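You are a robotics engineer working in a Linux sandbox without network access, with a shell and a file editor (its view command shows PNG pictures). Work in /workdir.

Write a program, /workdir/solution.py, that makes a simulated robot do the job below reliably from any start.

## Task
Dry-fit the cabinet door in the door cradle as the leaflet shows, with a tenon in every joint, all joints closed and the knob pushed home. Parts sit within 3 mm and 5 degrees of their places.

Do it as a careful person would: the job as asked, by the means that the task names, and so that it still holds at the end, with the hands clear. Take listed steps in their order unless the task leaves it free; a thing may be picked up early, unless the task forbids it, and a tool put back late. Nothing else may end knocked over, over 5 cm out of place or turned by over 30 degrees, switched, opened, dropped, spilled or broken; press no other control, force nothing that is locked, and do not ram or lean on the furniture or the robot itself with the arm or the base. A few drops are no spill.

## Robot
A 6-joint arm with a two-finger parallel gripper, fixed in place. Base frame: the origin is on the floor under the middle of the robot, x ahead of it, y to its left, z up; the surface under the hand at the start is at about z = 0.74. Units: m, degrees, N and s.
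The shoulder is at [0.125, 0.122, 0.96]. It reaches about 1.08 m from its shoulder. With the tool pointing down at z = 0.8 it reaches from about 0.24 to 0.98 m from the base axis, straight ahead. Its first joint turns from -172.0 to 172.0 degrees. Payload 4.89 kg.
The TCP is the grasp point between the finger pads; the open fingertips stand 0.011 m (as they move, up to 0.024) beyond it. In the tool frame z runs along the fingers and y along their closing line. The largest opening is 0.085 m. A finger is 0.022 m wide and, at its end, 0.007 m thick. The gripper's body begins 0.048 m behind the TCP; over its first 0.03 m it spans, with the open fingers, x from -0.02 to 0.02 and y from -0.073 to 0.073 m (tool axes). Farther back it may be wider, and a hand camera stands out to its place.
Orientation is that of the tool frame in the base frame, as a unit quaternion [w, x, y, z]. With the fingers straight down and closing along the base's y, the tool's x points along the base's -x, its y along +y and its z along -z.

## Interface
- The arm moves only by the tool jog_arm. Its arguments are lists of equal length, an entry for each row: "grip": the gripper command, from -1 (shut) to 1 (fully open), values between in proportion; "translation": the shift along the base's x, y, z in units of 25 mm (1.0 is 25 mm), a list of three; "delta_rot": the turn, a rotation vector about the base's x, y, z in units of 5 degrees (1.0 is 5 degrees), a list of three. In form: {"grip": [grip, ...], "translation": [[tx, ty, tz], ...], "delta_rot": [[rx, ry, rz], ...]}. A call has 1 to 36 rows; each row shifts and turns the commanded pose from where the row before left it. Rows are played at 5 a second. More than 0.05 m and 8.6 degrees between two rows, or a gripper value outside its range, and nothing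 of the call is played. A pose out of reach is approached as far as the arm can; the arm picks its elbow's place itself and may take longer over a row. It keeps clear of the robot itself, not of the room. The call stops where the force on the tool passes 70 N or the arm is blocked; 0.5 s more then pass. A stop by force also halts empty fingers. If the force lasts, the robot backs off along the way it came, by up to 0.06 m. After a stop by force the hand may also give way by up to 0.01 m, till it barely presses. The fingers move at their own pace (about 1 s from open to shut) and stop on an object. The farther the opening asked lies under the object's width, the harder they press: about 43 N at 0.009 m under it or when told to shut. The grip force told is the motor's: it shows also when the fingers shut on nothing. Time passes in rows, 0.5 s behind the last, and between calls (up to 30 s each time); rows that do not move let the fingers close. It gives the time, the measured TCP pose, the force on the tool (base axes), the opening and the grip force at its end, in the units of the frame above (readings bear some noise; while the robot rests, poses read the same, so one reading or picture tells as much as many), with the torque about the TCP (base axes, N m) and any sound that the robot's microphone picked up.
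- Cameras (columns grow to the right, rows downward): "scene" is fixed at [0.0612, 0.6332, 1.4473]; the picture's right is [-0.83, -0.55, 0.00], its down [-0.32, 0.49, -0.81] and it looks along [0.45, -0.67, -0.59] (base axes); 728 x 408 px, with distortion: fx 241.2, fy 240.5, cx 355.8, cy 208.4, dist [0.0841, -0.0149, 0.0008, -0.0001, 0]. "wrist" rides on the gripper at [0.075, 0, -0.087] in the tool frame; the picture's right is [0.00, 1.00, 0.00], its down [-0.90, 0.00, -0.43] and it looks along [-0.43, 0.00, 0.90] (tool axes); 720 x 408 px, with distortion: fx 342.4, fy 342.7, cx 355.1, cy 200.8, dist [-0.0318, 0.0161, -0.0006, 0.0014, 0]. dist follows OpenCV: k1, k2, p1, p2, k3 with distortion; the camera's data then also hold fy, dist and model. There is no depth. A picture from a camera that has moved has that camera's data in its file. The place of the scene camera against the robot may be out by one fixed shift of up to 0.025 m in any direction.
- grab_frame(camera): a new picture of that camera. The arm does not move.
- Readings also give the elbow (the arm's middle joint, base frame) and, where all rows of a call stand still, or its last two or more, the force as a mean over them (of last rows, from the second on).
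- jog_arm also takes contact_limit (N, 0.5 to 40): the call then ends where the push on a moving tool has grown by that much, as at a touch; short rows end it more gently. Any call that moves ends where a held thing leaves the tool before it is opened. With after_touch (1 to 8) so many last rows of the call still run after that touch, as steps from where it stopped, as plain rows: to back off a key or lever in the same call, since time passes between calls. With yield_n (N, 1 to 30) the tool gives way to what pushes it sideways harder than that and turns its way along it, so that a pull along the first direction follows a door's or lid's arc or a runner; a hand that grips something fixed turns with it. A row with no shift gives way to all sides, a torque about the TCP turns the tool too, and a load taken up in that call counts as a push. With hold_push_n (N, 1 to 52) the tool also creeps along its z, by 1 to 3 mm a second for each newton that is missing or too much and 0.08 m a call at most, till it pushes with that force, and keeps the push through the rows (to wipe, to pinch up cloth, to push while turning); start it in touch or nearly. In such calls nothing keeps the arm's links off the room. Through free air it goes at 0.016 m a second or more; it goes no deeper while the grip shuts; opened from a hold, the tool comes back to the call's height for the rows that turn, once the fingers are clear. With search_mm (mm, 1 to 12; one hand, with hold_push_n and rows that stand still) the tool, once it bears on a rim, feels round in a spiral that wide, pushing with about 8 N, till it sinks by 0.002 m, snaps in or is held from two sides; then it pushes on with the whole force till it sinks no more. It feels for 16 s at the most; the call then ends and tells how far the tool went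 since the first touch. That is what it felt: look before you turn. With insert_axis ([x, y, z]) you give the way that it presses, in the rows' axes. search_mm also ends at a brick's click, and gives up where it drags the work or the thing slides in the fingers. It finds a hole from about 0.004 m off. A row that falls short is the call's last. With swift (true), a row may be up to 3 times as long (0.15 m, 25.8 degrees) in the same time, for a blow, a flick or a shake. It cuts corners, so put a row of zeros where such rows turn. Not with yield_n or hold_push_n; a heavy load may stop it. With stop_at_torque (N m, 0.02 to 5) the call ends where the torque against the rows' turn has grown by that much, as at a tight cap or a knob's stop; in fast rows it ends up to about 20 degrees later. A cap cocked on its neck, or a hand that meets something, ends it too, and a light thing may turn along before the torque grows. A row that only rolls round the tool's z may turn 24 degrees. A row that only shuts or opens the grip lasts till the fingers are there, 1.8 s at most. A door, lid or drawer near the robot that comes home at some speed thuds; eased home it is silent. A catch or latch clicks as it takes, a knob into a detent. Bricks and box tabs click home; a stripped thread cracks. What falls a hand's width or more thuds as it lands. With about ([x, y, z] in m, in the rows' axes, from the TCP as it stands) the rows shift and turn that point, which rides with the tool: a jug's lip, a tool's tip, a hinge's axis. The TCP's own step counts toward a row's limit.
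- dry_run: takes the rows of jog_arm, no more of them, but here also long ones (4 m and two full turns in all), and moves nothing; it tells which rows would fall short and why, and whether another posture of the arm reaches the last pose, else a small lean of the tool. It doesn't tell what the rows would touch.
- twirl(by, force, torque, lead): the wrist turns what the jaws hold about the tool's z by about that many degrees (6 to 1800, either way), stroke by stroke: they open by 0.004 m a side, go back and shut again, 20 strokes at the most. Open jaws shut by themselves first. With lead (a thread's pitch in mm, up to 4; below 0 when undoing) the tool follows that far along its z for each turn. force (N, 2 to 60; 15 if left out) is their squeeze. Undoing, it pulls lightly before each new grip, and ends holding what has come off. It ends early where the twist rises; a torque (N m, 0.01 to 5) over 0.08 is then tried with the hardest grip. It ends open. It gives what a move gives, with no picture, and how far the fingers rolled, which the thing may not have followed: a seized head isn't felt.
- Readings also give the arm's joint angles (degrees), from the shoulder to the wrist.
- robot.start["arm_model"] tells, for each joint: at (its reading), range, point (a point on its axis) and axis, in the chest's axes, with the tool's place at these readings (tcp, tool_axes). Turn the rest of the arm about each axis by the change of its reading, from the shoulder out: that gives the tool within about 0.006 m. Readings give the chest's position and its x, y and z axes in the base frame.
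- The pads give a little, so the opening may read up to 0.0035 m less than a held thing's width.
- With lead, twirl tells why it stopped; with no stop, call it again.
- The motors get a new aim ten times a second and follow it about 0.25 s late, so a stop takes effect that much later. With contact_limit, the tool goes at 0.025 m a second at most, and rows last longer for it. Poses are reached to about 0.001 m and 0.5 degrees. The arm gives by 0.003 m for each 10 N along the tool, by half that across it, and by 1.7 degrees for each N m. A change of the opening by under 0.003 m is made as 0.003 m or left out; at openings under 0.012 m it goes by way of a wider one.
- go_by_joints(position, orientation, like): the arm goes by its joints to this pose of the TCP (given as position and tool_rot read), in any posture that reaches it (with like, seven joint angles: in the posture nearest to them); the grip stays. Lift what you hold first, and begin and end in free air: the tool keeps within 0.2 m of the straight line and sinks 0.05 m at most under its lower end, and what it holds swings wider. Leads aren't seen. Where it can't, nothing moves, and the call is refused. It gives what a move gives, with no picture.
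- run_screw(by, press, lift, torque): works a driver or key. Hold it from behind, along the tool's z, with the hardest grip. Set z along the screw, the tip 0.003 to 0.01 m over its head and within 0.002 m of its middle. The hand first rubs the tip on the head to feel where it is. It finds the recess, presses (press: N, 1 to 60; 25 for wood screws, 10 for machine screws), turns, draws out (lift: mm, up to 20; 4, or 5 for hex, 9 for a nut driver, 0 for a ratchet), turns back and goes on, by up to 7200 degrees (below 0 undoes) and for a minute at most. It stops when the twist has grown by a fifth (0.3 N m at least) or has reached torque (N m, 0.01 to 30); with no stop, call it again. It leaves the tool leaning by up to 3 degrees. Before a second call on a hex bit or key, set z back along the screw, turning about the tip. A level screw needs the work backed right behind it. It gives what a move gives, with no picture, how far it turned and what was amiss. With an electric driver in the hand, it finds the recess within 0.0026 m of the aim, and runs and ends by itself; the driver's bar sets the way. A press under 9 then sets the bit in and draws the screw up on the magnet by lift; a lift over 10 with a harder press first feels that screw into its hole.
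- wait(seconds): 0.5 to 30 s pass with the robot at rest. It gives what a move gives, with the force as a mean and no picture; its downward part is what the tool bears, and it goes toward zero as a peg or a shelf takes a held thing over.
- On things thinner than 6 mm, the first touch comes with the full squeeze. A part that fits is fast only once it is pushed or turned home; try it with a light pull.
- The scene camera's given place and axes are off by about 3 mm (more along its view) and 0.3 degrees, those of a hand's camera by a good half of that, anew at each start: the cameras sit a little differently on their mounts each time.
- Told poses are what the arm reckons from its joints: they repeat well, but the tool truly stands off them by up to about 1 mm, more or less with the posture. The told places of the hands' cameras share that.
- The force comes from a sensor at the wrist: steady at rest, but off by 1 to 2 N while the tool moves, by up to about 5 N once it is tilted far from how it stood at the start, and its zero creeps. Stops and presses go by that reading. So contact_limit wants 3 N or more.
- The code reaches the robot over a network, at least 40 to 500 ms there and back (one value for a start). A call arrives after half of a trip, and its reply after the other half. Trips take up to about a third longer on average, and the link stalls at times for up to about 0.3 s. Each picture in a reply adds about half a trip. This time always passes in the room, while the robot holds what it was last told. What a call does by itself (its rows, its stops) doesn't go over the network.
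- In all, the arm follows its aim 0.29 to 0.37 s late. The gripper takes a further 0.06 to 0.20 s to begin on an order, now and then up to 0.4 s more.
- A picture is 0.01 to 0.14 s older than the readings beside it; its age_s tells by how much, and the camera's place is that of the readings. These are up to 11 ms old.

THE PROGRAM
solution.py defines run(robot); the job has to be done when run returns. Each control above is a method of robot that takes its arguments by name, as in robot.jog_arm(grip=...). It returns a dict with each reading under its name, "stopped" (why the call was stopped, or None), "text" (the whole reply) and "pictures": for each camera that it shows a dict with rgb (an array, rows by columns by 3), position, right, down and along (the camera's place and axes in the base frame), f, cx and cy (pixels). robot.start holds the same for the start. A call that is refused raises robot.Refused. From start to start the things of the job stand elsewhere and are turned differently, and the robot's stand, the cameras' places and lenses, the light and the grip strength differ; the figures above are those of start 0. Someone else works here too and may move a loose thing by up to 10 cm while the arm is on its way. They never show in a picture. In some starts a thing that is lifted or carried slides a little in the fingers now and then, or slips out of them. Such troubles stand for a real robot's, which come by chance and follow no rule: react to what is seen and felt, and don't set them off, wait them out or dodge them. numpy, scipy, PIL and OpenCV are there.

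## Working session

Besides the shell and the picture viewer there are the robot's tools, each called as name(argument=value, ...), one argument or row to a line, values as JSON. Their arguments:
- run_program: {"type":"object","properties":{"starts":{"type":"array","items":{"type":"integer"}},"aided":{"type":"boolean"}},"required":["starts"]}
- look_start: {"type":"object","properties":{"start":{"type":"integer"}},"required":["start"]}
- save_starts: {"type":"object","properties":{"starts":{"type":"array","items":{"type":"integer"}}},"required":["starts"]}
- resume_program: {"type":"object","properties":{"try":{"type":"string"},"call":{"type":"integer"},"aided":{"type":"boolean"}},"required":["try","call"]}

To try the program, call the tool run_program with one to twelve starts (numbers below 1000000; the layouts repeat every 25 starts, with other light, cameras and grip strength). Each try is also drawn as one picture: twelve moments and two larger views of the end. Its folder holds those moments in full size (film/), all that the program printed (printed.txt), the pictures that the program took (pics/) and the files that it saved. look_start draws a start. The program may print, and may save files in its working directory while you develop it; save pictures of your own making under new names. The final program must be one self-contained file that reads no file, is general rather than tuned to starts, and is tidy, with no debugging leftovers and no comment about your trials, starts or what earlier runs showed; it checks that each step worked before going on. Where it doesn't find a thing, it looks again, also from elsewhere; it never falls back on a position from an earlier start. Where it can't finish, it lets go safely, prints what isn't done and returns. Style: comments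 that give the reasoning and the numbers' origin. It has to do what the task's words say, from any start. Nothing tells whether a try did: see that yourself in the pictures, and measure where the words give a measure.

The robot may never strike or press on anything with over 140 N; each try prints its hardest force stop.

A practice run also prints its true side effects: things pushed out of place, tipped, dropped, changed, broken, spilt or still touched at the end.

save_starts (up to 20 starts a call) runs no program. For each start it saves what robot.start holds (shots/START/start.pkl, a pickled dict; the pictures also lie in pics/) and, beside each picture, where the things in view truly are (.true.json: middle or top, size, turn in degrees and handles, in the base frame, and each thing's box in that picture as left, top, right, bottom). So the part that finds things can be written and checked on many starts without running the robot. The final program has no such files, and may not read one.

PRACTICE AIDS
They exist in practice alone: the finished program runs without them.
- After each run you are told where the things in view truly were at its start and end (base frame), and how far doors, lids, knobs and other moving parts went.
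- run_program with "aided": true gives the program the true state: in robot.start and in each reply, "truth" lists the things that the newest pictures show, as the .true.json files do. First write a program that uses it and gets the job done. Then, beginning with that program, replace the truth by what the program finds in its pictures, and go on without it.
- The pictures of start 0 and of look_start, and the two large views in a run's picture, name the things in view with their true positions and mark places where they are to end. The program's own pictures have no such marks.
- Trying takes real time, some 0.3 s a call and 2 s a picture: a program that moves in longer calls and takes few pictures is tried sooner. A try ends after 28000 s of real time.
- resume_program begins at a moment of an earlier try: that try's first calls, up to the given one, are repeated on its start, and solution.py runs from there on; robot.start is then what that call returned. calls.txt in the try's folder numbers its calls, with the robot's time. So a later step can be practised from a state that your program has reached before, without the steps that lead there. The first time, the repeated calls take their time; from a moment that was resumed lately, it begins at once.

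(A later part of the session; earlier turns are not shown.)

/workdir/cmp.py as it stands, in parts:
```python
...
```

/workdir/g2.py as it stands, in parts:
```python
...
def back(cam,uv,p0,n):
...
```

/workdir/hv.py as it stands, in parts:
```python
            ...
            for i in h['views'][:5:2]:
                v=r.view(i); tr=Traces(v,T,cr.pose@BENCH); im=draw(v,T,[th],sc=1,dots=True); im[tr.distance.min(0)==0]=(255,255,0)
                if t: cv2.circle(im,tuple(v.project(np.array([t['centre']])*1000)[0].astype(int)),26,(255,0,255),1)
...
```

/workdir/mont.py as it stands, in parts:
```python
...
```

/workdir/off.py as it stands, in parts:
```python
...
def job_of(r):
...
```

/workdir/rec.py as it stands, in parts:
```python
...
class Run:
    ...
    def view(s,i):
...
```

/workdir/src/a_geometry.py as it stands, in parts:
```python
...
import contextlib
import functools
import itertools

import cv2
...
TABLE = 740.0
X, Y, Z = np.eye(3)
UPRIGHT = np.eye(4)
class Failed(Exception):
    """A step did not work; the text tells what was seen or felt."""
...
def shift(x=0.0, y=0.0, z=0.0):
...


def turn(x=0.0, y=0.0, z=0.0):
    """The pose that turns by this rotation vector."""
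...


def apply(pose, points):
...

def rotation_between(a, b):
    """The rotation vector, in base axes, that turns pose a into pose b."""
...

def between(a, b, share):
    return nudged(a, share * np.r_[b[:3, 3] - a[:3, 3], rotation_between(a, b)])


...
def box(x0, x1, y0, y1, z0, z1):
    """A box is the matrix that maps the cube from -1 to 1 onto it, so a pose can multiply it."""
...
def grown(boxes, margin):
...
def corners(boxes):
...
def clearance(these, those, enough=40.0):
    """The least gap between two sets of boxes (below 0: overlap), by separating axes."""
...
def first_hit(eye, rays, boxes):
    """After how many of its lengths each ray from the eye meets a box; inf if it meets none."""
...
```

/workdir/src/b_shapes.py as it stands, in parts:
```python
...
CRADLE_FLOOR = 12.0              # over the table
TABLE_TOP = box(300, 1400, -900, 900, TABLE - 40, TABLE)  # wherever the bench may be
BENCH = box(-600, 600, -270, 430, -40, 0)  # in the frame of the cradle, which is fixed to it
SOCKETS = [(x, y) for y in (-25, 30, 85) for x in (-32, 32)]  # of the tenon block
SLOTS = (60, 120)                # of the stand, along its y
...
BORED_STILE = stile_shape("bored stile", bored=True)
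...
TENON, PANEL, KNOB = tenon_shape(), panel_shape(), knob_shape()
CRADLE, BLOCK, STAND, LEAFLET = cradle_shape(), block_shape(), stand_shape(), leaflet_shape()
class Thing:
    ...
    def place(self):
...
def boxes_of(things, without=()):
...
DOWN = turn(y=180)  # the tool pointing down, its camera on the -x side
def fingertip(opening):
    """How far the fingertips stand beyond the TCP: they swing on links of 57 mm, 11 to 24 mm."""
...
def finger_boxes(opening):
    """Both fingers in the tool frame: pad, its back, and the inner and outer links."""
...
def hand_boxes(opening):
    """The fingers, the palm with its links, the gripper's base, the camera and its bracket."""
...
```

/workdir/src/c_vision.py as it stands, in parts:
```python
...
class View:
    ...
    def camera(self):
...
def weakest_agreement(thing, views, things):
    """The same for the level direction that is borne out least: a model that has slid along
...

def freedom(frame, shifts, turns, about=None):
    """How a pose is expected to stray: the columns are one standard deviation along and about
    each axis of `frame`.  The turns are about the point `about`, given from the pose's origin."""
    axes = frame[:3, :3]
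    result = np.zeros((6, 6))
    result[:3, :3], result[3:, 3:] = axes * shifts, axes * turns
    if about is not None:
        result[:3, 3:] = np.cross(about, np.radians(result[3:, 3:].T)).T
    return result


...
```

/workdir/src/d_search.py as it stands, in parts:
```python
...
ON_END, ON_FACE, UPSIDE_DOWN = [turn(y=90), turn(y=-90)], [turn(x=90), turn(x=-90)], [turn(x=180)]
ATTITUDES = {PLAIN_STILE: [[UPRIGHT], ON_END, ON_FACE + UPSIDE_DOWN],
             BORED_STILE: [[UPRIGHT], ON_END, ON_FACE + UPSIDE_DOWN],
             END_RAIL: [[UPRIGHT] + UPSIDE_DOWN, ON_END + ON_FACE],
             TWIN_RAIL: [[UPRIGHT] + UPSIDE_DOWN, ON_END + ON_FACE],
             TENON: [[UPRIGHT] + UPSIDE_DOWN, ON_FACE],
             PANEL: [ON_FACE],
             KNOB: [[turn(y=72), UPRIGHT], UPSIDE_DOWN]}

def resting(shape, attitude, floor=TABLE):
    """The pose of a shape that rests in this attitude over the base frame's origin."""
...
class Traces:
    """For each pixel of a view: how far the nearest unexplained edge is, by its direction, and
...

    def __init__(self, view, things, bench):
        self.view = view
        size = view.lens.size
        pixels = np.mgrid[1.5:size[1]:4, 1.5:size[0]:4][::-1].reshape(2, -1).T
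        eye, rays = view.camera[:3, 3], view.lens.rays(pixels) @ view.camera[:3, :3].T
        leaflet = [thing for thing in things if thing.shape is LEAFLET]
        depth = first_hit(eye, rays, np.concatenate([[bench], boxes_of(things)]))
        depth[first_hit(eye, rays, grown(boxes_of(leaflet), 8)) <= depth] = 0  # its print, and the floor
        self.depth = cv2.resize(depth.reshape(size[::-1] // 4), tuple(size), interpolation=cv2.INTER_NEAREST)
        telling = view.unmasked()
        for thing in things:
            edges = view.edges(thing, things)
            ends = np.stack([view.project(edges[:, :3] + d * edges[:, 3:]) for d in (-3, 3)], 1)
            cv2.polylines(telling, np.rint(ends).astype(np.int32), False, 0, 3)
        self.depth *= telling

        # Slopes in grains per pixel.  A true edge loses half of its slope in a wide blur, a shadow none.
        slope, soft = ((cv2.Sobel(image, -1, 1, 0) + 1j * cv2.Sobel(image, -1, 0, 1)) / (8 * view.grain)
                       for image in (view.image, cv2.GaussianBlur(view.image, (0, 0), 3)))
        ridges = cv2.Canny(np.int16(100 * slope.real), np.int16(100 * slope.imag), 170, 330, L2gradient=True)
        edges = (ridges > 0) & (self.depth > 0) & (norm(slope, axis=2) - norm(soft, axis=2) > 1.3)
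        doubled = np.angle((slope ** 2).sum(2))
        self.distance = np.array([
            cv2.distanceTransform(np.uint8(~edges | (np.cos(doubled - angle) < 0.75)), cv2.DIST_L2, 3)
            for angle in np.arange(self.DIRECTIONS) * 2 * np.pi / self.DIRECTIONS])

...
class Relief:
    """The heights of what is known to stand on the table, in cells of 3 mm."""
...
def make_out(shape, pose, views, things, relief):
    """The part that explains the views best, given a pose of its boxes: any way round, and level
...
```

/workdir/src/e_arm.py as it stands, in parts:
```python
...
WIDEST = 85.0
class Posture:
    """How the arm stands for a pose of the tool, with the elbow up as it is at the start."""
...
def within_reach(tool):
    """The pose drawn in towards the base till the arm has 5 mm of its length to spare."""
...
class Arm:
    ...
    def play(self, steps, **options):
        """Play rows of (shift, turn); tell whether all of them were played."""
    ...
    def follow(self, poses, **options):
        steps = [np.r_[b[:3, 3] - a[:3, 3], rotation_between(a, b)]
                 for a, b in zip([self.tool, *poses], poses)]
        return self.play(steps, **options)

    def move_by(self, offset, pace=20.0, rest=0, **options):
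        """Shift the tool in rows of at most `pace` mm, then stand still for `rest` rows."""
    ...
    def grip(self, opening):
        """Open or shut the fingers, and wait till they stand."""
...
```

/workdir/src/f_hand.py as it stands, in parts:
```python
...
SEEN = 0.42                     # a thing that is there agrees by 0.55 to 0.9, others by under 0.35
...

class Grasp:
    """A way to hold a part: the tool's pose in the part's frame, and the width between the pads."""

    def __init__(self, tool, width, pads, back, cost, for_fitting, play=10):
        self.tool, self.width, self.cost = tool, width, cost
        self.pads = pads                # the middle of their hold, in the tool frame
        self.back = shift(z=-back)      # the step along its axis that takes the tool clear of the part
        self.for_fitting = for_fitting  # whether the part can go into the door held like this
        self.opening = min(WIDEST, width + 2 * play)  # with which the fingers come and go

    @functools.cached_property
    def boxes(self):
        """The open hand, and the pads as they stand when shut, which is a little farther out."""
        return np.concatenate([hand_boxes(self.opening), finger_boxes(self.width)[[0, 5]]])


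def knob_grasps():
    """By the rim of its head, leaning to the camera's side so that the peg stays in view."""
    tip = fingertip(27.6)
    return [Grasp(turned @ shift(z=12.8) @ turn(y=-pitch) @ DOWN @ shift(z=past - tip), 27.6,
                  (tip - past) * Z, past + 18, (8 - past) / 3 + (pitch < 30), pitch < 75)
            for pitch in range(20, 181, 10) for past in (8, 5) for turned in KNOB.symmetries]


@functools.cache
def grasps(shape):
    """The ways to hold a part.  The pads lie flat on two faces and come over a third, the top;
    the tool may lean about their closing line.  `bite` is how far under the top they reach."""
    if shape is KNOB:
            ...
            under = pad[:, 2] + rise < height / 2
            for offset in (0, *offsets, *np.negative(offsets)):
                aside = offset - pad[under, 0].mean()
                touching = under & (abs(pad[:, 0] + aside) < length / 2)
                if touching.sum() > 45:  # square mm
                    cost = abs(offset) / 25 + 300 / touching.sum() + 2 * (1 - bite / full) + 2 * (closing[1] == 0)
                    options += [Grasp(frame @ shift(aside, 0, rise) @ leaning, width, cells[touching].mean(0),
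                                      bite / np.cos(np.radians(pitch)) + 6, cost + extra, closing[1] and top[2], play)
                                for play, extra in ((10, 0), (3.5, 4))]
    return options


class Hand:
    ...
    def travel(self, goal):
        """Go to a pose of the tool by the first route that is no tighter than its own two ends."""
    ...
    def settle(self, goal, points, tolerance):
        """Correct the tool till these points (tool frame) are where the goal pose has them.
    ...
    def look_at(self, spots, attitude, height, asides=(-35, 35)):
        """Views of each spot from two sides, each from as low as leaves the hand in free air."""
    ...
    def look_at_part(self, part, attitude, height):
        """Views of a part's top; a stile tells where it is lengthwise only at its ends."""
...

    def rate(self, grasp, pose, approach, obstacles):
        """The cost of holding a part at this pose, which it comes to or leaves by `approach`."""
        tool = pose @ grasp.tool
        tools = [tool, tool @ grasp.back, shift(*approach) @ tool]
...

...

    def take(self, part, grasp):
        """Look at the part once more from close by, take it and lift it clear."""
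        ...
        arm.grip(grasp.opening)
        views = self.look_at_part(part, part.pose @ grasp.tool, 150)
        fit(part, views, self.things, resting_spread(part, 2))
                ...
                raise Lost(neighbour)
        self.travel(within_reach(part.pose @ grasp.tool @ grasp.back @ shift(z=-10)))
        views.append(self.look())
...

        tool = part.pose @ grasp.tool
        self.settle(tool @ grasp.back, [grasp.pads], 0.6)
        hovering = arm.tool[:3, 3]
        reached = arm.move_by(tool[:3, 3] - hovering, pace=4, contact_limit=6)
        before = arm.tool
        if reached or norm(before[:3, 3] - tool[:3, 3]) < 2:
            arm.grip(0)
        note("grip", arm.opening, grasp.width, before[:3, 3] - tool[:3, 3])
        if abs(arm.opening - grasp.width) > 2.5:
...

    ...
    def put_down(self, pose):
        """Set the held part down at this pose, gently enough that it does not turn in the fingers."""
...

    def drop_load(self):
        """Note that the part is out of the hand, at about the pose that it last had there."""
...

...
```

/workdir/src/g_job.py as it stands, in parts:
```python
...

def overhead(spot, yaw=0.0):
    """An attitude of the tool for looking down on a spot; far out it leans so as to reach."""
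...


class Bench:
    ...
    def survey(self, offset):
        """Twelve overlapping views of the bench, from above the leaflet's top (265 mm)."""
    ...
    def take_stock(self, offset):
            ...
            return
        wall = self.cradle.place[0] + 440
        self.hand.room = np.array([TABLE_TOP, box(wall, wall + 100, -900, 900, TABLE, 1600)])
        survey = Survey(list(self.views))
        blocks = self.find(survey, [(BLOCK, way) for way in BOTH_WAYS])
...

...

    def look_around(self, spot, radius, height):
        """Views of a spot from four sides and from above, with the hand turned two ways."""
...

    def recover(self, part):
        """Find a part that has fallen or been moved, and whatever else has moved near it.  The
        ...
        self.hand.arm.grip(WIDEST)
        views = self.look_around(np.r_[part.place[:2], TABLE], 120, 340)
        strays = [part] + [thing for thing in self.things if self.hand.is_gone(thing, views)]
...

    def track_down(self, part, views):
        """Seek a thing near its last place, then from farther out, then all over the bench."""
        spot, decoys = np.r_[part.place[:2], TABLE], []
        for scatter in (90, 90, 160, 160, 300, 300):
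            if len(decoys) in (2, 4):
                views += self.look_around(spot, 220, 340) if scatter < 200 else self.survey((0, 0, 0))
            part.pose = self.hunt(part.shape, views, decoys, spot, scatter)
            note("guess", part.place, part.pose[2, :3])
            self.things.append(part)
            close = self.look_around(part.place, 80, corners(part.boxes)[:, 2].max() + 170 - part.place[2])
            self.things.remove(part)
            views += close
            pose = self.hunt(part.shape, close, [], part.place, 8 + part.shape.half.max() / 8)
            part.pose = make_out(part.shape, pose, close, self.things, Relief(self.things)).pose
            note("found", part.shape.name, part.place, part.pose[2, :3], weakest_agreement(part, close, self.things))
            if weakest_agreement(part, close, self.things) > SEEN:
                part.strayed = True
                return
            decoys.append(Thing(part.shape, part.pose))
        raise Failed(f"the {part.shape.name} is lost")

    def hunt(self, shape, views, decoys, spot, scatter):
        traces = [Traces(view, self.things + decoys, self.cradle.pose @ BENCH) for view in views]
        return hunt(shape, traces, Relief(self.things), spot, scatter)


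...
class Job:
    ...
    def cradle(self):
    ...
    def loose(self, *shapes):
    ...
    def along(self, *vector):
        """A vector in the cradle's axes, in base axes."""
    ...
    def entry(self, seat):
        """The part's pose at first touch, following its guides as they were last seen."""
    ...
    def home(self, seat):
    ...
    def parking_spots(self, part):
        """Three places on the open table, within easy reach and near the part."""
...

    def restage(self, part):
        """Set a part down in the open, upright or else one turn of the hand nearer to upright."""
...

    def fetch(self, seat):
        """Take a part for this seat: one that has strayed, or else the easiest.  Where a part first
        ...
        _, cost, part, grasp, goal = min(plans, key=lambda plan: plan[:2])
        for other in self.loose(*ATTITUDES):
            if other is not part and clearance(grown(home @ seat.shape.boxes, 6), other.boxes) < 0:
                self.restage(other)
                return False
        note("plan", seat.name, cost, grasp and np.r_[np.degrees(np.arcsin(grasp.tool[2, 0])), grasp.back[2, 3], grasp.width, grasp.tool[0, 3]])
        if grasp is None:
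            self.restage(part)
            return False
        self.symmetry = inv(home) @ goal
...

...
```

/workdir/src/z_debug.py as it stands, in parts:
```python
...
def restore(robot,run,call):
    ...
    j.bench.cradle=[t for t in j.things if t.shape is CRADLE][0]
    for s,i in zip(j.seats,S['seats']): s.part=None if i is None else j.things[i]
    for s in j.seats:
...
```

resume_program(
  try="027_start26",
  call=615,
  aided=true,
)

```text
start 26: the program ran to its end; ended at 1065 s after 143 calls; force stops 0; side effects: none; picture: runs/028_start26/film.png
truly, at the start (base frame, m): plain door stile middle [0.738, -0.229, 0.762], turned -90.0 degrees; bored door stile middle [0.46, -0.276, 0.762], turned -102.0 degrees; door end rail middle [0.657, 0.015, 0.795], turned -173.0 degrees; beech tenon middle [0.654, -0.509, 0.772], turned -116.0 degrees; beech tenon middle [0.676, -0.59, 0.772], turned -116.0 degrees; twin-grooved rail middle [0.555, -0.143, 0.795], turned -124.0 degrees; beech tenon middle [0.626, -0.566, 0.772], turned -116.0 degrees; beech tenon middle [0.753, -0.557, 0.772], turned -116.0 degrees; door end rail middle [0.795, -0.172, 0.795], turned -115.0 degrees; beech tenon middle [0.704, -0.533, 0.772], turned -116.0 degrees; beech tenon middle [0.725, -0.614, 0.772], turned -116.0 degrees; walnut door panel middle [0.684, 0.128, 0.81], turned -84.0 degrees; walnut door panel middle [0.744, 0.134, 0.81], turned -84.0 degrees; walnut door knob middle [0.567, -0.312, 0.76], turned 148.0 degrees; rail stand middle [0.625, 0.121, 0.752], turned -84.0 degrees
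truly, at the end (base frame, m): plain door stile middle [0.66, -0.2, 0.774], turned -90.0 degrees; bored door stile middle [0.46, -0.276, 0.762], turned -102.0 degrees; door end rail middle [0.659, -0.327, 0.852], turned 90.0 degrees; beech tenon middle [0.676, -0.59, 0.772], turned -116.0 degrees; twin-grooved rail middle [0.66, -0.199, 0.852], turned -90.0 degrees; beech tenon middle [0.753, -0.557, 0.772], turned -116.0 degrees; door end rail middle [0.661, -0.072, 0.852], turned -90.0 degrees; beech tenon middle [0.725, -0.614, 0.772], turned -116.0 degrees; walnut door panel middle [0.566, 0.342, 0.743], turned -56.0 degrees; walnut door panel middle [0.744, 0.134, 0.81], turned -84.0 degrees; walnut door knob middle [0.567, -0.312, 0.76], turned 148.0 degrees; rail stand middle [0.625, 0.121, 0.752], turned -84.0 degrees; four-slot stand middle [0.61, 0.71, 0.752], turned -90.0 degrees
3 [0. 0. 0.] 29/0(0.40) 29/0(0.53) 28/0(0.66) 28/0(0.50)
6 [0. 0. 0.] 27/1(0.37) 28/-1(0.39) 28/0(0.51) 28/0(0.43)
12 [0. 0. 0.] 28/10(0.33) 28/0(0.46) 25/0(0.63) 26/-1(0.37)
6 [ 0. 12.  0.] 23/5(0.17) 29/2(0.39) 27/-2(0.55) 28/1(0.43)
6 [ 8. 12.  1.] 28/1(0.28) 25/2(0.43) 26/-1(0.71) 28/-6(0.58)
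cpu 1 seats 7
```

```bash
cd /workdir; python3 mont.py pics/m1.png 2 1.2 runs/028_start26/pics/$(ls runs/028_start26/pics | grep scene.png | tail -1) shots/0/pics/000_scene.png shots/5/pics/000_scene.png shots/6/pics/000_scene.png; ls runs/028_start26/film | head -20
```

```text
00_694s.png
01_861s.png
02_880s.png
03_900s.png
04_921s.png
05_942s.png
06_964s.png
07_984s.png
08_1005s.png
09_1025s.png
10_1045s.png
11_1065s.png
```

View /workdir/pics/m1.png

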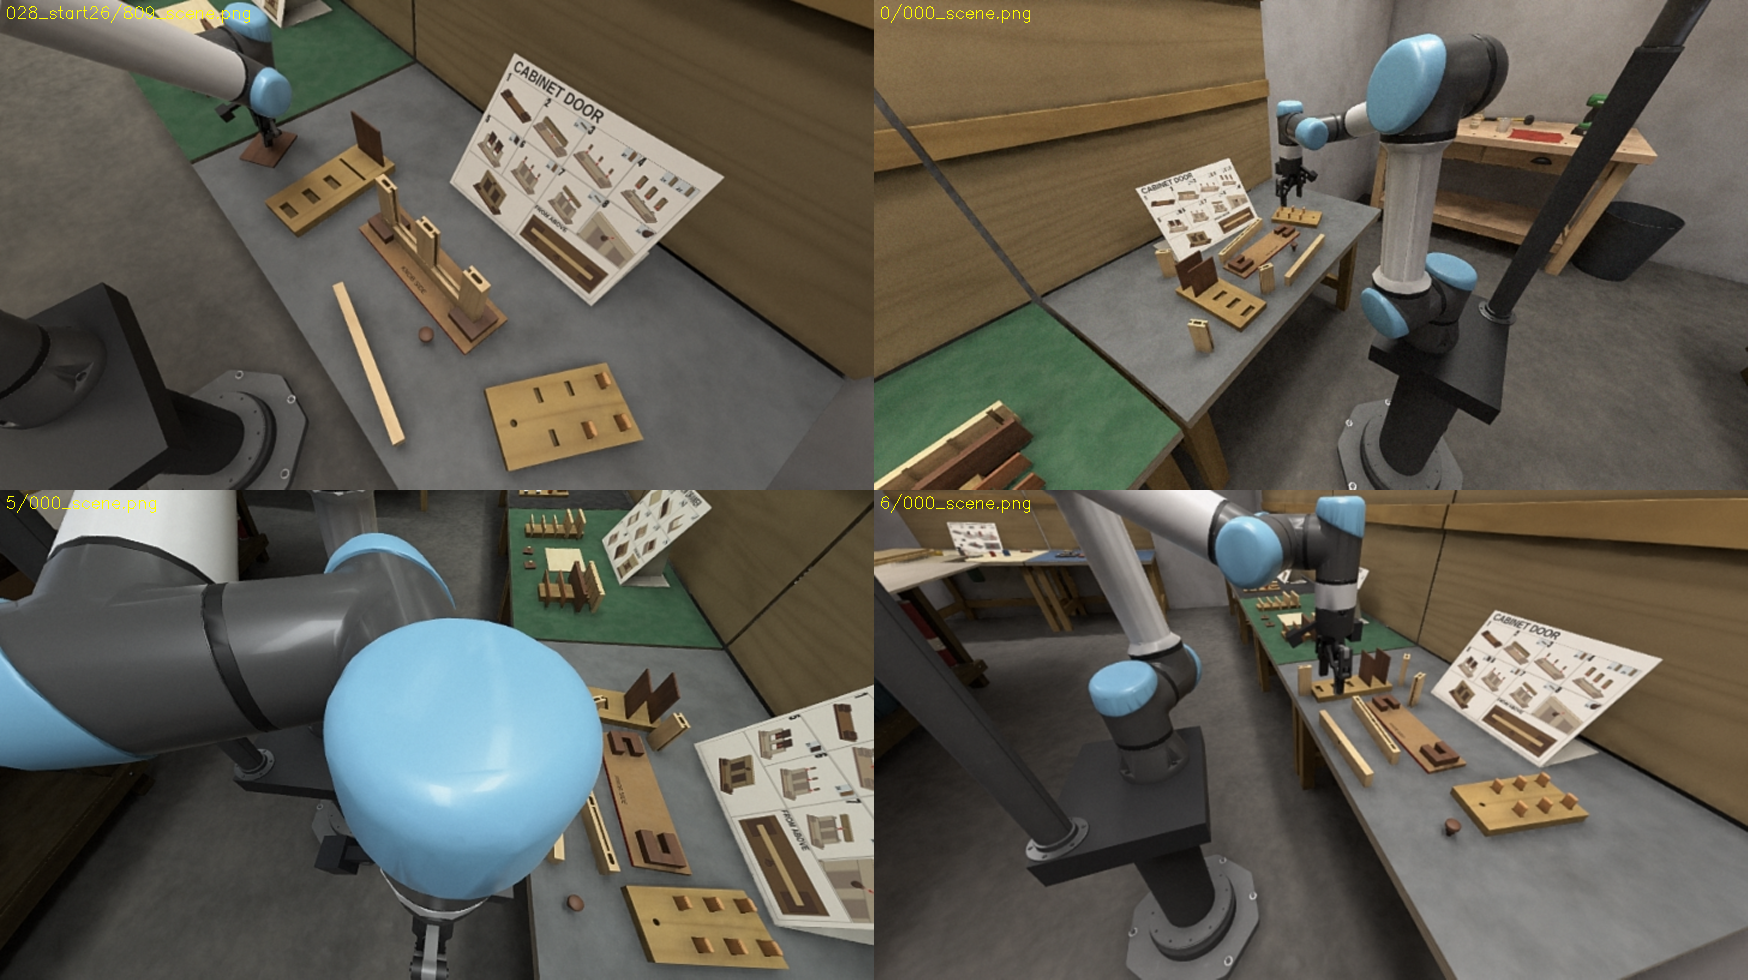

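```bash
cd /workdir; python3 - <<'E'
def sub(p,a,b,cnt=1):
    s=open(p).read(); assert a in s,(p,a[:60]); open(p,'w').write(s.replace(a,b))
def cut(p,a,b,new):
    s=open(p).read(); i=s.index(a); j=s.index(b,i); open(p,'w').write(s[:i]+new+s[j:])
A,B,C,D,E_,F,G=[f'src/{n}.py' for n in 'a_geometry b_shapes c_vision d_search e_arm f_hand g_job'.split()]
sub(A,"import functools\n","import functools\nimport heapq\n")
sub(A,'''def between(a, b, share):''','''def about(point, turned):
    """The turn made about this point instead of the origin."""
    return shift(*point) @ turned @ shift(*np.negative(point))


def between(a, b, share):''')
sub(C,"def freedom(frame, shifts, turns, about=None):","def freedom(frame, shifts, turns, pivot=None):")
sub(C,"the point `about`,","the point `pivot`,")
sub(C,'''    if about is not None:
        result[:3, 3:] = np.cross(about,''','''    if pivot is not None:
        result[:3, 3:] = np.cross(pivot,''')
sub(B,'''BENCH = box(-600, 600, -270, 430, -40, 0)  # in the frame of the cradle, which is fixed to it
''','''FRONT, BACK, END = -270, 430, 600  # the bench's edges, in the frame of the cradle that is fixed to it
BENCH = box(-END, END, FRONT, BACK, -40, 0)
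LETTERING = box(-41, 41, -45, -32, CRADLE_FLOOR, CRADLE_FLOOR + 1)  # KNOB SIDE, on the cradle
''')
cut(D,"    def __init__(self, view, things, bench):","        self.depth = cv2.resize",'''    def __init__(self, view, things, cradle):
        self.view = view
        size = view.lens.size
        pixels = np.mgrid[1.5:size[1]:4, 1.5:size[0]:4][::-1].reshape(2, -1).T
        eye, rays = view.camera[:3, 3], view.lens.rays(pixels) @ view.camera[:3, :3].T
        depth = first_hit(eye, rays, np.concatenate([[cradle.pose @ BENCH], boxes_of(things)]))
        # Print is full of edges, and so is the room beyond the bench.
        printed = [*grown(boxes_of(t for t in things if t.shape is LEAFLET), 8), cradle.pose @ LETTERING]
        depth[first_hit(eye, rays, np.array(printed)) <= depth] = 0
        depth = cv2.erode(depth.reshape(size[::-1] // 4), np.ones((2, 2)))
''')
sub(D,"cv2.resize(depth.reshape(size[::-1] // 4), tuple(size)","cv2.resize(depth, tuple(size)")
sub(D,"             PANEL: [ON_FACE],\n","")
sub(E_,'''        steps = [np.r_[b[:3, 3] - a[:3, 3], rotation_between(a, b)]
                 for a, b in zip([self.tool, *poses], poses)]
''','''        steps = []
        for a, b in zip([self.tool, *poses], poses):
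            step = np.r_[b[:3, 3] - a[:3, 3], rotation_between(a, b)]
            rows = int(max(norm(step[:3]) / 48, norm(step[3:]) / 8.3)) + 1  # a row's limits
            steps += [step / rows] * rows
''')

cut(F,"class Grasp:","def knob_grasps",'''class Grasp:
    """A way to hold a part: the tool's pose in the part's frame, and the width between the pads."""

    def __init__(self, tool, width, pads, back, cost, for_fitting, play=10):
        self.tool, self.width, self.cost = tool, width, cost
        self.pads = pads                # the middle of their hold, in the tool frame
        self.back = shift(z=-back)      # the step along its axis that takes the tool clear of the part
        self.for_fitting = for_fitting  # whether the part can go into the door held like this
        self.opening = min(WIDEST, width + 2 * play)  # with which the fingers come and go
        self.start = tool               # where the tool comes to the resting part ...
        self.raised = UPRIGHT           # ... and how it moves that part before the fingers shut

    def levering(self, top, sense):
        """This hold for a panel that lies flat, and so is wider than the fingers open: they come
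        aslant over an edge that overhangs, and the lower one tips the panel up about its far edge."""
        tipped = turn(*sense * 38 * np.cross(top, Y))
        grasp = Grasp(self.tool, self.width, self.pads, 8 - self.back[2, 3], self.cost + 3, self.for_fitting, 16)
        grasp.start = about(apply(self.tool, self.pads), tipped) @ self.tool
        grasp.raised = about(-top * PANEL.half, tipped)
        return grasp

    @functools.cached_property
    def boxes(self):
        """The open hand, and the pads as they stand when shut, which is a little farther out."""
        return np.concatenate([hand_boxes(self.opening), finger_boxes(self.width)[[0, 5]]])


''')
sub(F,'''                                for play, extra in ((10, 0), (3.5, 4))]
''','''                                for play, extra in ((10, 0), (3.5, 4))]
                    if shape is PANEL and bite < full:
                        options += [options[-2].levering(top, sense) for sense in (-1, 1)]
''')
cut(F,"    def rate(self, grasp","    def take(self",'''    def rate(self, grasp, tool, approach, obstacles):
        """The cost of a grasp with the tool at this pose, which the part comes to or leaves by `approach`."""
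        tools = [tool, tool @ grasp.back, shift(*approach) @ tool]
        gap = self.gap(tools, grasp.boxes, obstacles)
        if gap < 0.7:
            return np.inf
        return max(0, 12 - gap) / 2.5 + 4 * abs(tool[2, 1]) + max(Posture(tool).strain for tool in tools)

    def rate_taking(self, grasp, part, obstacles):
        start, raised = part.pose @ grasp.start, part.pose @ grasp.raised
        if clearance(grasp.start @ hand_boxes(grasp.opening), part.shape.boxes) < 2.5:
            return np.inf
        return self.rate(grasp, start, (raised @ grasp.tool - start)[:3, 3] + 20 * Z, obstacles)

    def plan(self, part, goals, approach, for_fitting):
        """The cheapest (cost, grasp, goal) to take a part and to bring it to one of the goal poses."""
        def leaning(tools, poses):
            leans = np.degrees(np.arccos(np.clip(-np.array(tools)[:, :3, 2] @ np.array(poses)[:, 2, :3].T, -1, 1)))
            return np.where(leans < 68, (leans / 35) ** 2, np.inf)

        obstacles = self.obstacles([part])
        lies_flat = abs(part.pose[2, 1]) > 0.85
        options = [grasp for grasp in grasps(part.shape)
                   if (grasp.for_fitting or not for_fitting) and (lies_flat or grasp.raised is UPRIGHT)]
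        least = (np.array([[grasp.cost] for grasp in options]) + leaning([grasp.start for grasp in options], [part.pose])
                 + leaning([grasp.tool for grasp in options], goals))
        best, taking = (np.inf, None, None), {}
        for i, j in zip(*np.unravel_index(least.argsort(axis=None), least.shape)):
            if least[i, j] >= best[0]:
                break
            grasp, tool = options[i], goals[j] @ options[i].tool
            if i not in taking:
                taking[i] = self.rate_taking(grasp, part, obstacles)
            if least[i, j] + taking[i] < best[0]:
                swing = abs(Posture(tool).roll - Posture(part.pose @ grasp.start).roll)
                cost = least[i, j] + taking[i] + self.rate(grasp, tool, approach, obstacles) + swing / 200
                if cost < best[0]:
                    best = cost, grasp, goals[j]
        return best

''')
sub(F,"self.look_at_part(part, part.pose @ grasp.tool, 150)","self.look_at_part(part, part.pose @ grasp.start, 150)")
sub(F,"within_reach(part.pose @ grasp.tool @ grasp.back","within_reach(part.pose @ grasp.start @ grasp.back")
sub(F,'''        tool = part.pose @ grasp.tool
        self.settle(tool @ grasp.back''','''        tool = part.pose @ grasp.start
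        self.settle(tool @ grasp.back''')
sub(F,'''        before = arm.tool
        if reached or norm(before[:3, 3] - tool[:3, 3]) < 2:
            arm.grip(0)
''','''        reached = reached or norm(arm.tool[:3, 3] - tool[:3, 3]) < 2
        if reached and grasp.raised is not UPRIGHT:
            part.pose = part.pose @ grasp.raised
            tool = part.pose @ grasp.tool
            reached = arm.move_by(tool[:3, 3] - arm.tool[:3, 3], pace=3, contact_limit=6)
            hovering = (tool @ grasp.back)[:3, 3]
        before = arm.tool
        if reached:
            arm.grip(0)
''')
sub(F,'''    def drop_load(self):''','''    def drag(self, tool, path):
        """Slide a lying part along level steps under the shut fingers, which start at `tool`.
        The pads grip wood (0.7) better than the bench does (0.5); 5 N make the part's weight count little."""
        arm = self.arm
        arm.grip(0)
        self.travel(shift(z=25) @ tool)
        arm.move_by(-35 * Z, pace=2, contact_limit=3)
        arm.play([np.zeros(6)] * 8 + [np.r_[step / 4, 0, 0, 0] for step in path for _ in range(4)], hold_push_n=5)
        arm.move_by(40 * Z, pace=8)

    def drop_load(self):''')

sub(G,"        self.hand.room = np.array([TABLE_TOP, box(wall, wall + 100, -900, 900, TABLE, 1600)])\n","        self.hand.room = room_round(self.cradle)\n")
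sub(G,"        wall = self.cradle.place[0] + 440\n","")
sub(G,'''def overhead(spot''','''def room_round(cradle):
    """The bench and its neighbours, the wall behind them, and the robot's own stand."""
    return np.array([cradle.pose @ box(-2 * END, 2 * END, FRONT, BACK + 10, -TABLE, 0),
                     cradle.pose @ box(-2 * END, 2 * END, BACK + 10, BACK + 100, 0, 900),
                     box(-250, 200, -200, 200, 0, 820)])


def overhead(spot''')
cut(G,"    def look_around(self","    def recover(self",'''    def look_around(self, spot, height):
        """Views of a spot from above and from four sides; it shows clear of the picture's rim."""
        views = []
        for yaw, asides in ((0, (-0.45, 0, 0.45)), (-80 * np.sign(spot[1] + 100), (-0.45, 0.45))):
            attitude = overhead(spot, yaw)
            views += self.hand.look_at([spot - 0.1 * height * attitude[:3, 0]], attitude, height,
                                       [height * aside for aside in asides])
        return views

''')
sub(G,"self.look_around(np.r_[part.place[:2], TABLE], 120, 340)","self.look_around(np.r_[part.place[:2], TABLE], 350)")
cut(G,"    def track_down(self","    def hunt(self",'''    def track_down(self, part, views):
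        """Seek a thing near its last place, and then all over the bench."""
        spot, decoys = np.r_[part.place[:2], TABLE], []
        for scatter in (80, 130, 130, 300, 300):
            if len(decoys) in (1, 3):
                views += self.survey((0, 0, 0) if scatter < 200 else (60, 110, 0))
            part.pose = self.hunt(part.shape, views, decoys, spot, scatter)
            note("guess", part.place, part.pose[2, :3])
            self.things.append(part)
            close = self.look_around(part.place, corners(part.boxes)[:, 2].max() - part.place[2] + 150 + part.shape.half.max() / 2)
            self.things.remove(part)
            views += close
            pose = self.hunt(part.shape, close, [], part.place, 8 + part.shape.half.max() / 8)
            part.pose = make_out(part.shape, pose, close, self.things, Relief(self.things)).pose
            note("found", part.shape.name, part.place, part.pose[2, :3], weakest_agreement(part, close, self.things))
            if weakest_agreement(part, close, self.things) > SEEN:
                part.strayed = True
                return
            decoys.append(Thing(part.shape, part.pose))
        raise Failed(f"the {part.shape.name} is lost")

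''')
sub(G,"Traces(view, self.things + decoys, self.cradle.pose @ BENCH)","Traces(view, self.things + decoys, self.cradle)")
cut(G,"    def restage(self, part):","    def fetch(self",'''    def resting_places(self, part):
        """Lists of poses in which a part can be set down, the more useful lists first."""
        if part.shape is PANEL:
            stand, = self.loose(STAND)
            return [[stand.pose @ shift(0, y, 58) @ way for y in SLOTS for way in PANEL.symmetries]]
        spots = self.parking_spots(part)
        return [[shift(*spot) @ turn(z=yaw) @ resting(part.shape, attitude)
                 for spot in spots for yaw in range(0, 360, 30) for attitude in attitudes]
                for attitudes in ATTITUDES[part.shape]]

    def restage(self, part):
        """Set a part down in the open, upright or else one turn of the hand nearer to upright;
        tell whether it could be reached."""
        hand, others = self.hand, boxes_of([thing for thing in self.things if thing.shape is not STAND], [part])
        for goals in self.resting_places(part):
            goals = [goal for goal in goals if clearance(goal @ part.shape.boxes, others) > 20]
            cost, grasp, goal = hand.plan(part, goals, 40 * Z, for_fitting=False) if goals else (0, None, None)
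            if grasp:
                note("park", part.shape.name, cost, goal[:3, 3], goal[2, :3])
                hand.take(part, grasp)
                hand.put_down(goal)
                return True
        return False

    def way_out(self, part, tool):
        """Level steps by which a lying part can be dragged into the open, or None.  A panel that
        lies on the bench goes to its front edge, where it is to overhang."""
        hand, others = self.hand, boxes_of(self.things, [part])
        # What the part rests on does not stop it.
        under = [clearance(shift(z=-3) @ grown(part.boxes, -1), solid[None]) < 0 for solid in others]
        walls, obstacles = others[~np.array(under)], hand.obstacles([part])
        to_edge = part.shape is PANEL and part.place[2] < TABLE + 5
        column = np.concatenate([shift(z=z) @ part.boxes for z in (0, TABLE + part.shape.half.min() - part.place[2])])
        start, least = apply(inv(self.cradle.pose), part.place), min(clearance(column, walls) - 1, 5)
        queue, done = [(0, [(0, 0)])], set()
        while queue:
            cost, path = heapq.heappop(queue)
            x, y = path[-1]
            if (x, y) in done or abs(start[0] + x) > END - 85:
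                continue
            done.add((x, y))
            move = shift(*self.along(x, y, 0))
            gap = min(clearance(move @ column, walls) - least, hand.gap([move @ tool], hand_boxes(0), obstacles) - 2)
            if gap < 0:
                continue
            # With its middle 18 mm inside the edge the panel is safe from falling.
            inside = start[1] + y - FRONT - 18
            if clearance(move @ column, others, 60) > 45 and (inside < 5 if to_edge else inside > 40):
                path.append((x, y - inside * to_edge))
                return [self.along(*step, 0) for step in np.diff(path, axis=0)]
            for dx, dy in itertools.product((-10, 0, 10), repeat=2):
                if inside + dy > -5:
                    heapq.heappush(queue, (cost + np.hypot(dx, dy) * (1 + max(0, 20 - gap) / 5), path + [(x + dx, y + dy)]))
        return None

    def drag_out(self, part):
        """Drag a fallen part to where it can be taken; tell whether there was a way."""
        sky = part.place + 500 * Z
        top = sky - Z * first_hit(sky, -Z[None], part.boxes)
        for lean, yaw in itertools.product((0, 20, 35), sorted(range(-150, 181, 30), key=abs)):
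            # Leaning, the fingers bear on the rim of their ends, 11 mm off their axis.
            tool = shift(*top) @ turn(z=yaw) @ turn(y=lean) @ DOWN @ shift(11 * (lean > 0), 0, -fingertip(0))
            if path := self.way_out(part, tool):
                note("drag", part.shape.name, lean, yaw, len(path), sum(path))
                self.hand.drag(tool, path)
                part.pose = shift(*sum(path)) @ part.pose
                self.bench.recover(part)
                return True
        return False

    def free(self, part):
        """Do one thing that makes a part easier to take, or gets it out of the way."""
        if self.restage(part) or (part.strayed and self.drag_out(part)):
            return
        neighbours = [(clearance(other.boxes, part.boxes, 200), other) for other in self.loose(*ATTITUDES) if other is not part]
        if not any(self.restage(other) for gap, other in sorted(neighbours, key=lambda entry: entry[0]) if gap < 150):
            raise Failed(f"the {part.shape.name} cannot be reached")

''')
sub(G,"        for other in self.loose(*ATTITUDES):\n            if other is not part and clearance(grown","        for other in self.loose(PANEL, *ATTITUDES):\n            if other is not part and clearance(grown")
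sub(G,"                self.restage(other)\n                return False","                self.free(other)\n                return False")
sub(G,"            self.restage(part)\n            return False","            self.free(part)\n            return False")
sub('src/z_debug.py',"    for s,i in zip(j.seats,S['seats'])","    j.hand.room=room_round(j.cradle)\n    for s,i in zip(j.seats,S['seats'])")
sub('off.py',"    for s,i in zip(j.seats","    j.hand.room=room_round(j.cradle)\n    for s,i in zip(j.seats")
sub('hv.py',"cr.pose@BENCH","cr"); sub('t6.py',"cr.pose@BENCH","cr")
E
cat > t8.py <<'E'
from off import *
def note(*a): pass
Job.free.__globals__['note']=note
r=Run('025_start26'); r.R=dict(r.R,**[s for s in r.R['snaps'] if s['call']==508][0])
for cx in (660,860):
  for y in (-100,300):
    out=[]
    for yaw in (0,20,45,70,90,120,150):
        j=job_of(r); 
        for t in j.things: t.pose=shift(cx-660)@t.pose
        j.hand.room=room_round(j.cradle)
        for t in j.loose(BORED_STILE): j.things.remove(t)
        p=j.loose(PANEL)[0]; p.pose=shift(cx-270+18,y)@turn(z=yaw)@resting(PANEL,turn(x=90))
        seat=j.seats[7]; home=j.cradle.pose@seat.pose; t0=time.time()
        c,g,goal=j.hand.plan(p,[home@s for s in PANEL.symmetries],140*Z,True)
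        c2,g2,_=j.hand.plan(p,[q for q in j.resting_places(p)[0] if norm(q[:3,3]-j.loose(PANEL)[1].place)>10],40*Z,False)
        out.append('%d: %.0f/%.0f'%(yaw,c,c2))
    print(cx,y,*out,'t%.1f'%(time.time()-t0))
E
python3 t8.py
```

```text
660 -100 0: inf/15 20: inf/18 45: inf/inf 70: inf/inf 90: 19/17 120: 12/13 150: inf/12 t0.5
660 300 0: inf/15 20: inf/12 45: 13/13 70: 12/12 90: 14/14 120: inf/28 150: inf/19 t0.5
860 -100 0: inf/15 20: inf/12 45: 14/12 70: 12/12 90: 16/17 120: 13/13 150: inf/12 t0.6
860 300 0: inf/16 20: inf/12 45: 13/13 70: 10/10 90: 10/10 120: 12/12 150: inf/14 t0.5
```

```bash
cd /workdir; ls; wc -l src/*; cat build.sh; cat inj.py
```

```text
P0.pkl
__pycache__
build.sh
cal.py
cmp.py
dev.py
g1.py
g2.py
g3.py
g4.py
geo.py
hv.py
inj.py
knob.py
lay.py
lib0.py
lib1.py
logs.py
main.py
mont.py
moved.py
moved2.py
off.py
pics
rec.py
runs
shots
solution.py
src
start0
summ.py
t1.py
t2.py
t3.py
t4.py
t5.py
t6.py
t7.py
t8.py
x.py
   129 src/a_geometry.py
   236 src/b_shapes.py
   279 src/c_vision.py
   233 src/d_search.py
   149 src/e_arm.py
   386 src/f_hand.py
   667 src/g_job.py
    82 src/z_debug.py
  2161 total
#!/bin/bash
cd /workdir
if [ "$1" = final ]; then cat src/[a-y]_*.py | grep -v '^ *note(' > solution.py; else cat src/[a-z]_*.py $1 > solution.py; fi
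python3 -m py_compile solution.py
_R=[]
def INJECT(job,seat):
    if not _R: _R.append(np.random.default_rng(int(abs(job.cradle.place[1])*1000)))
    u,share=_R[0].random(2)
    p={TENON:0.5,PANEL:0,END_RAIL:0.5,TWIN_RAIL:0.5,PLAIN_STILE:0.0,BORED_STILE:0.0,KNOB:1}[seat.shape]
    return share if u<p else None
```

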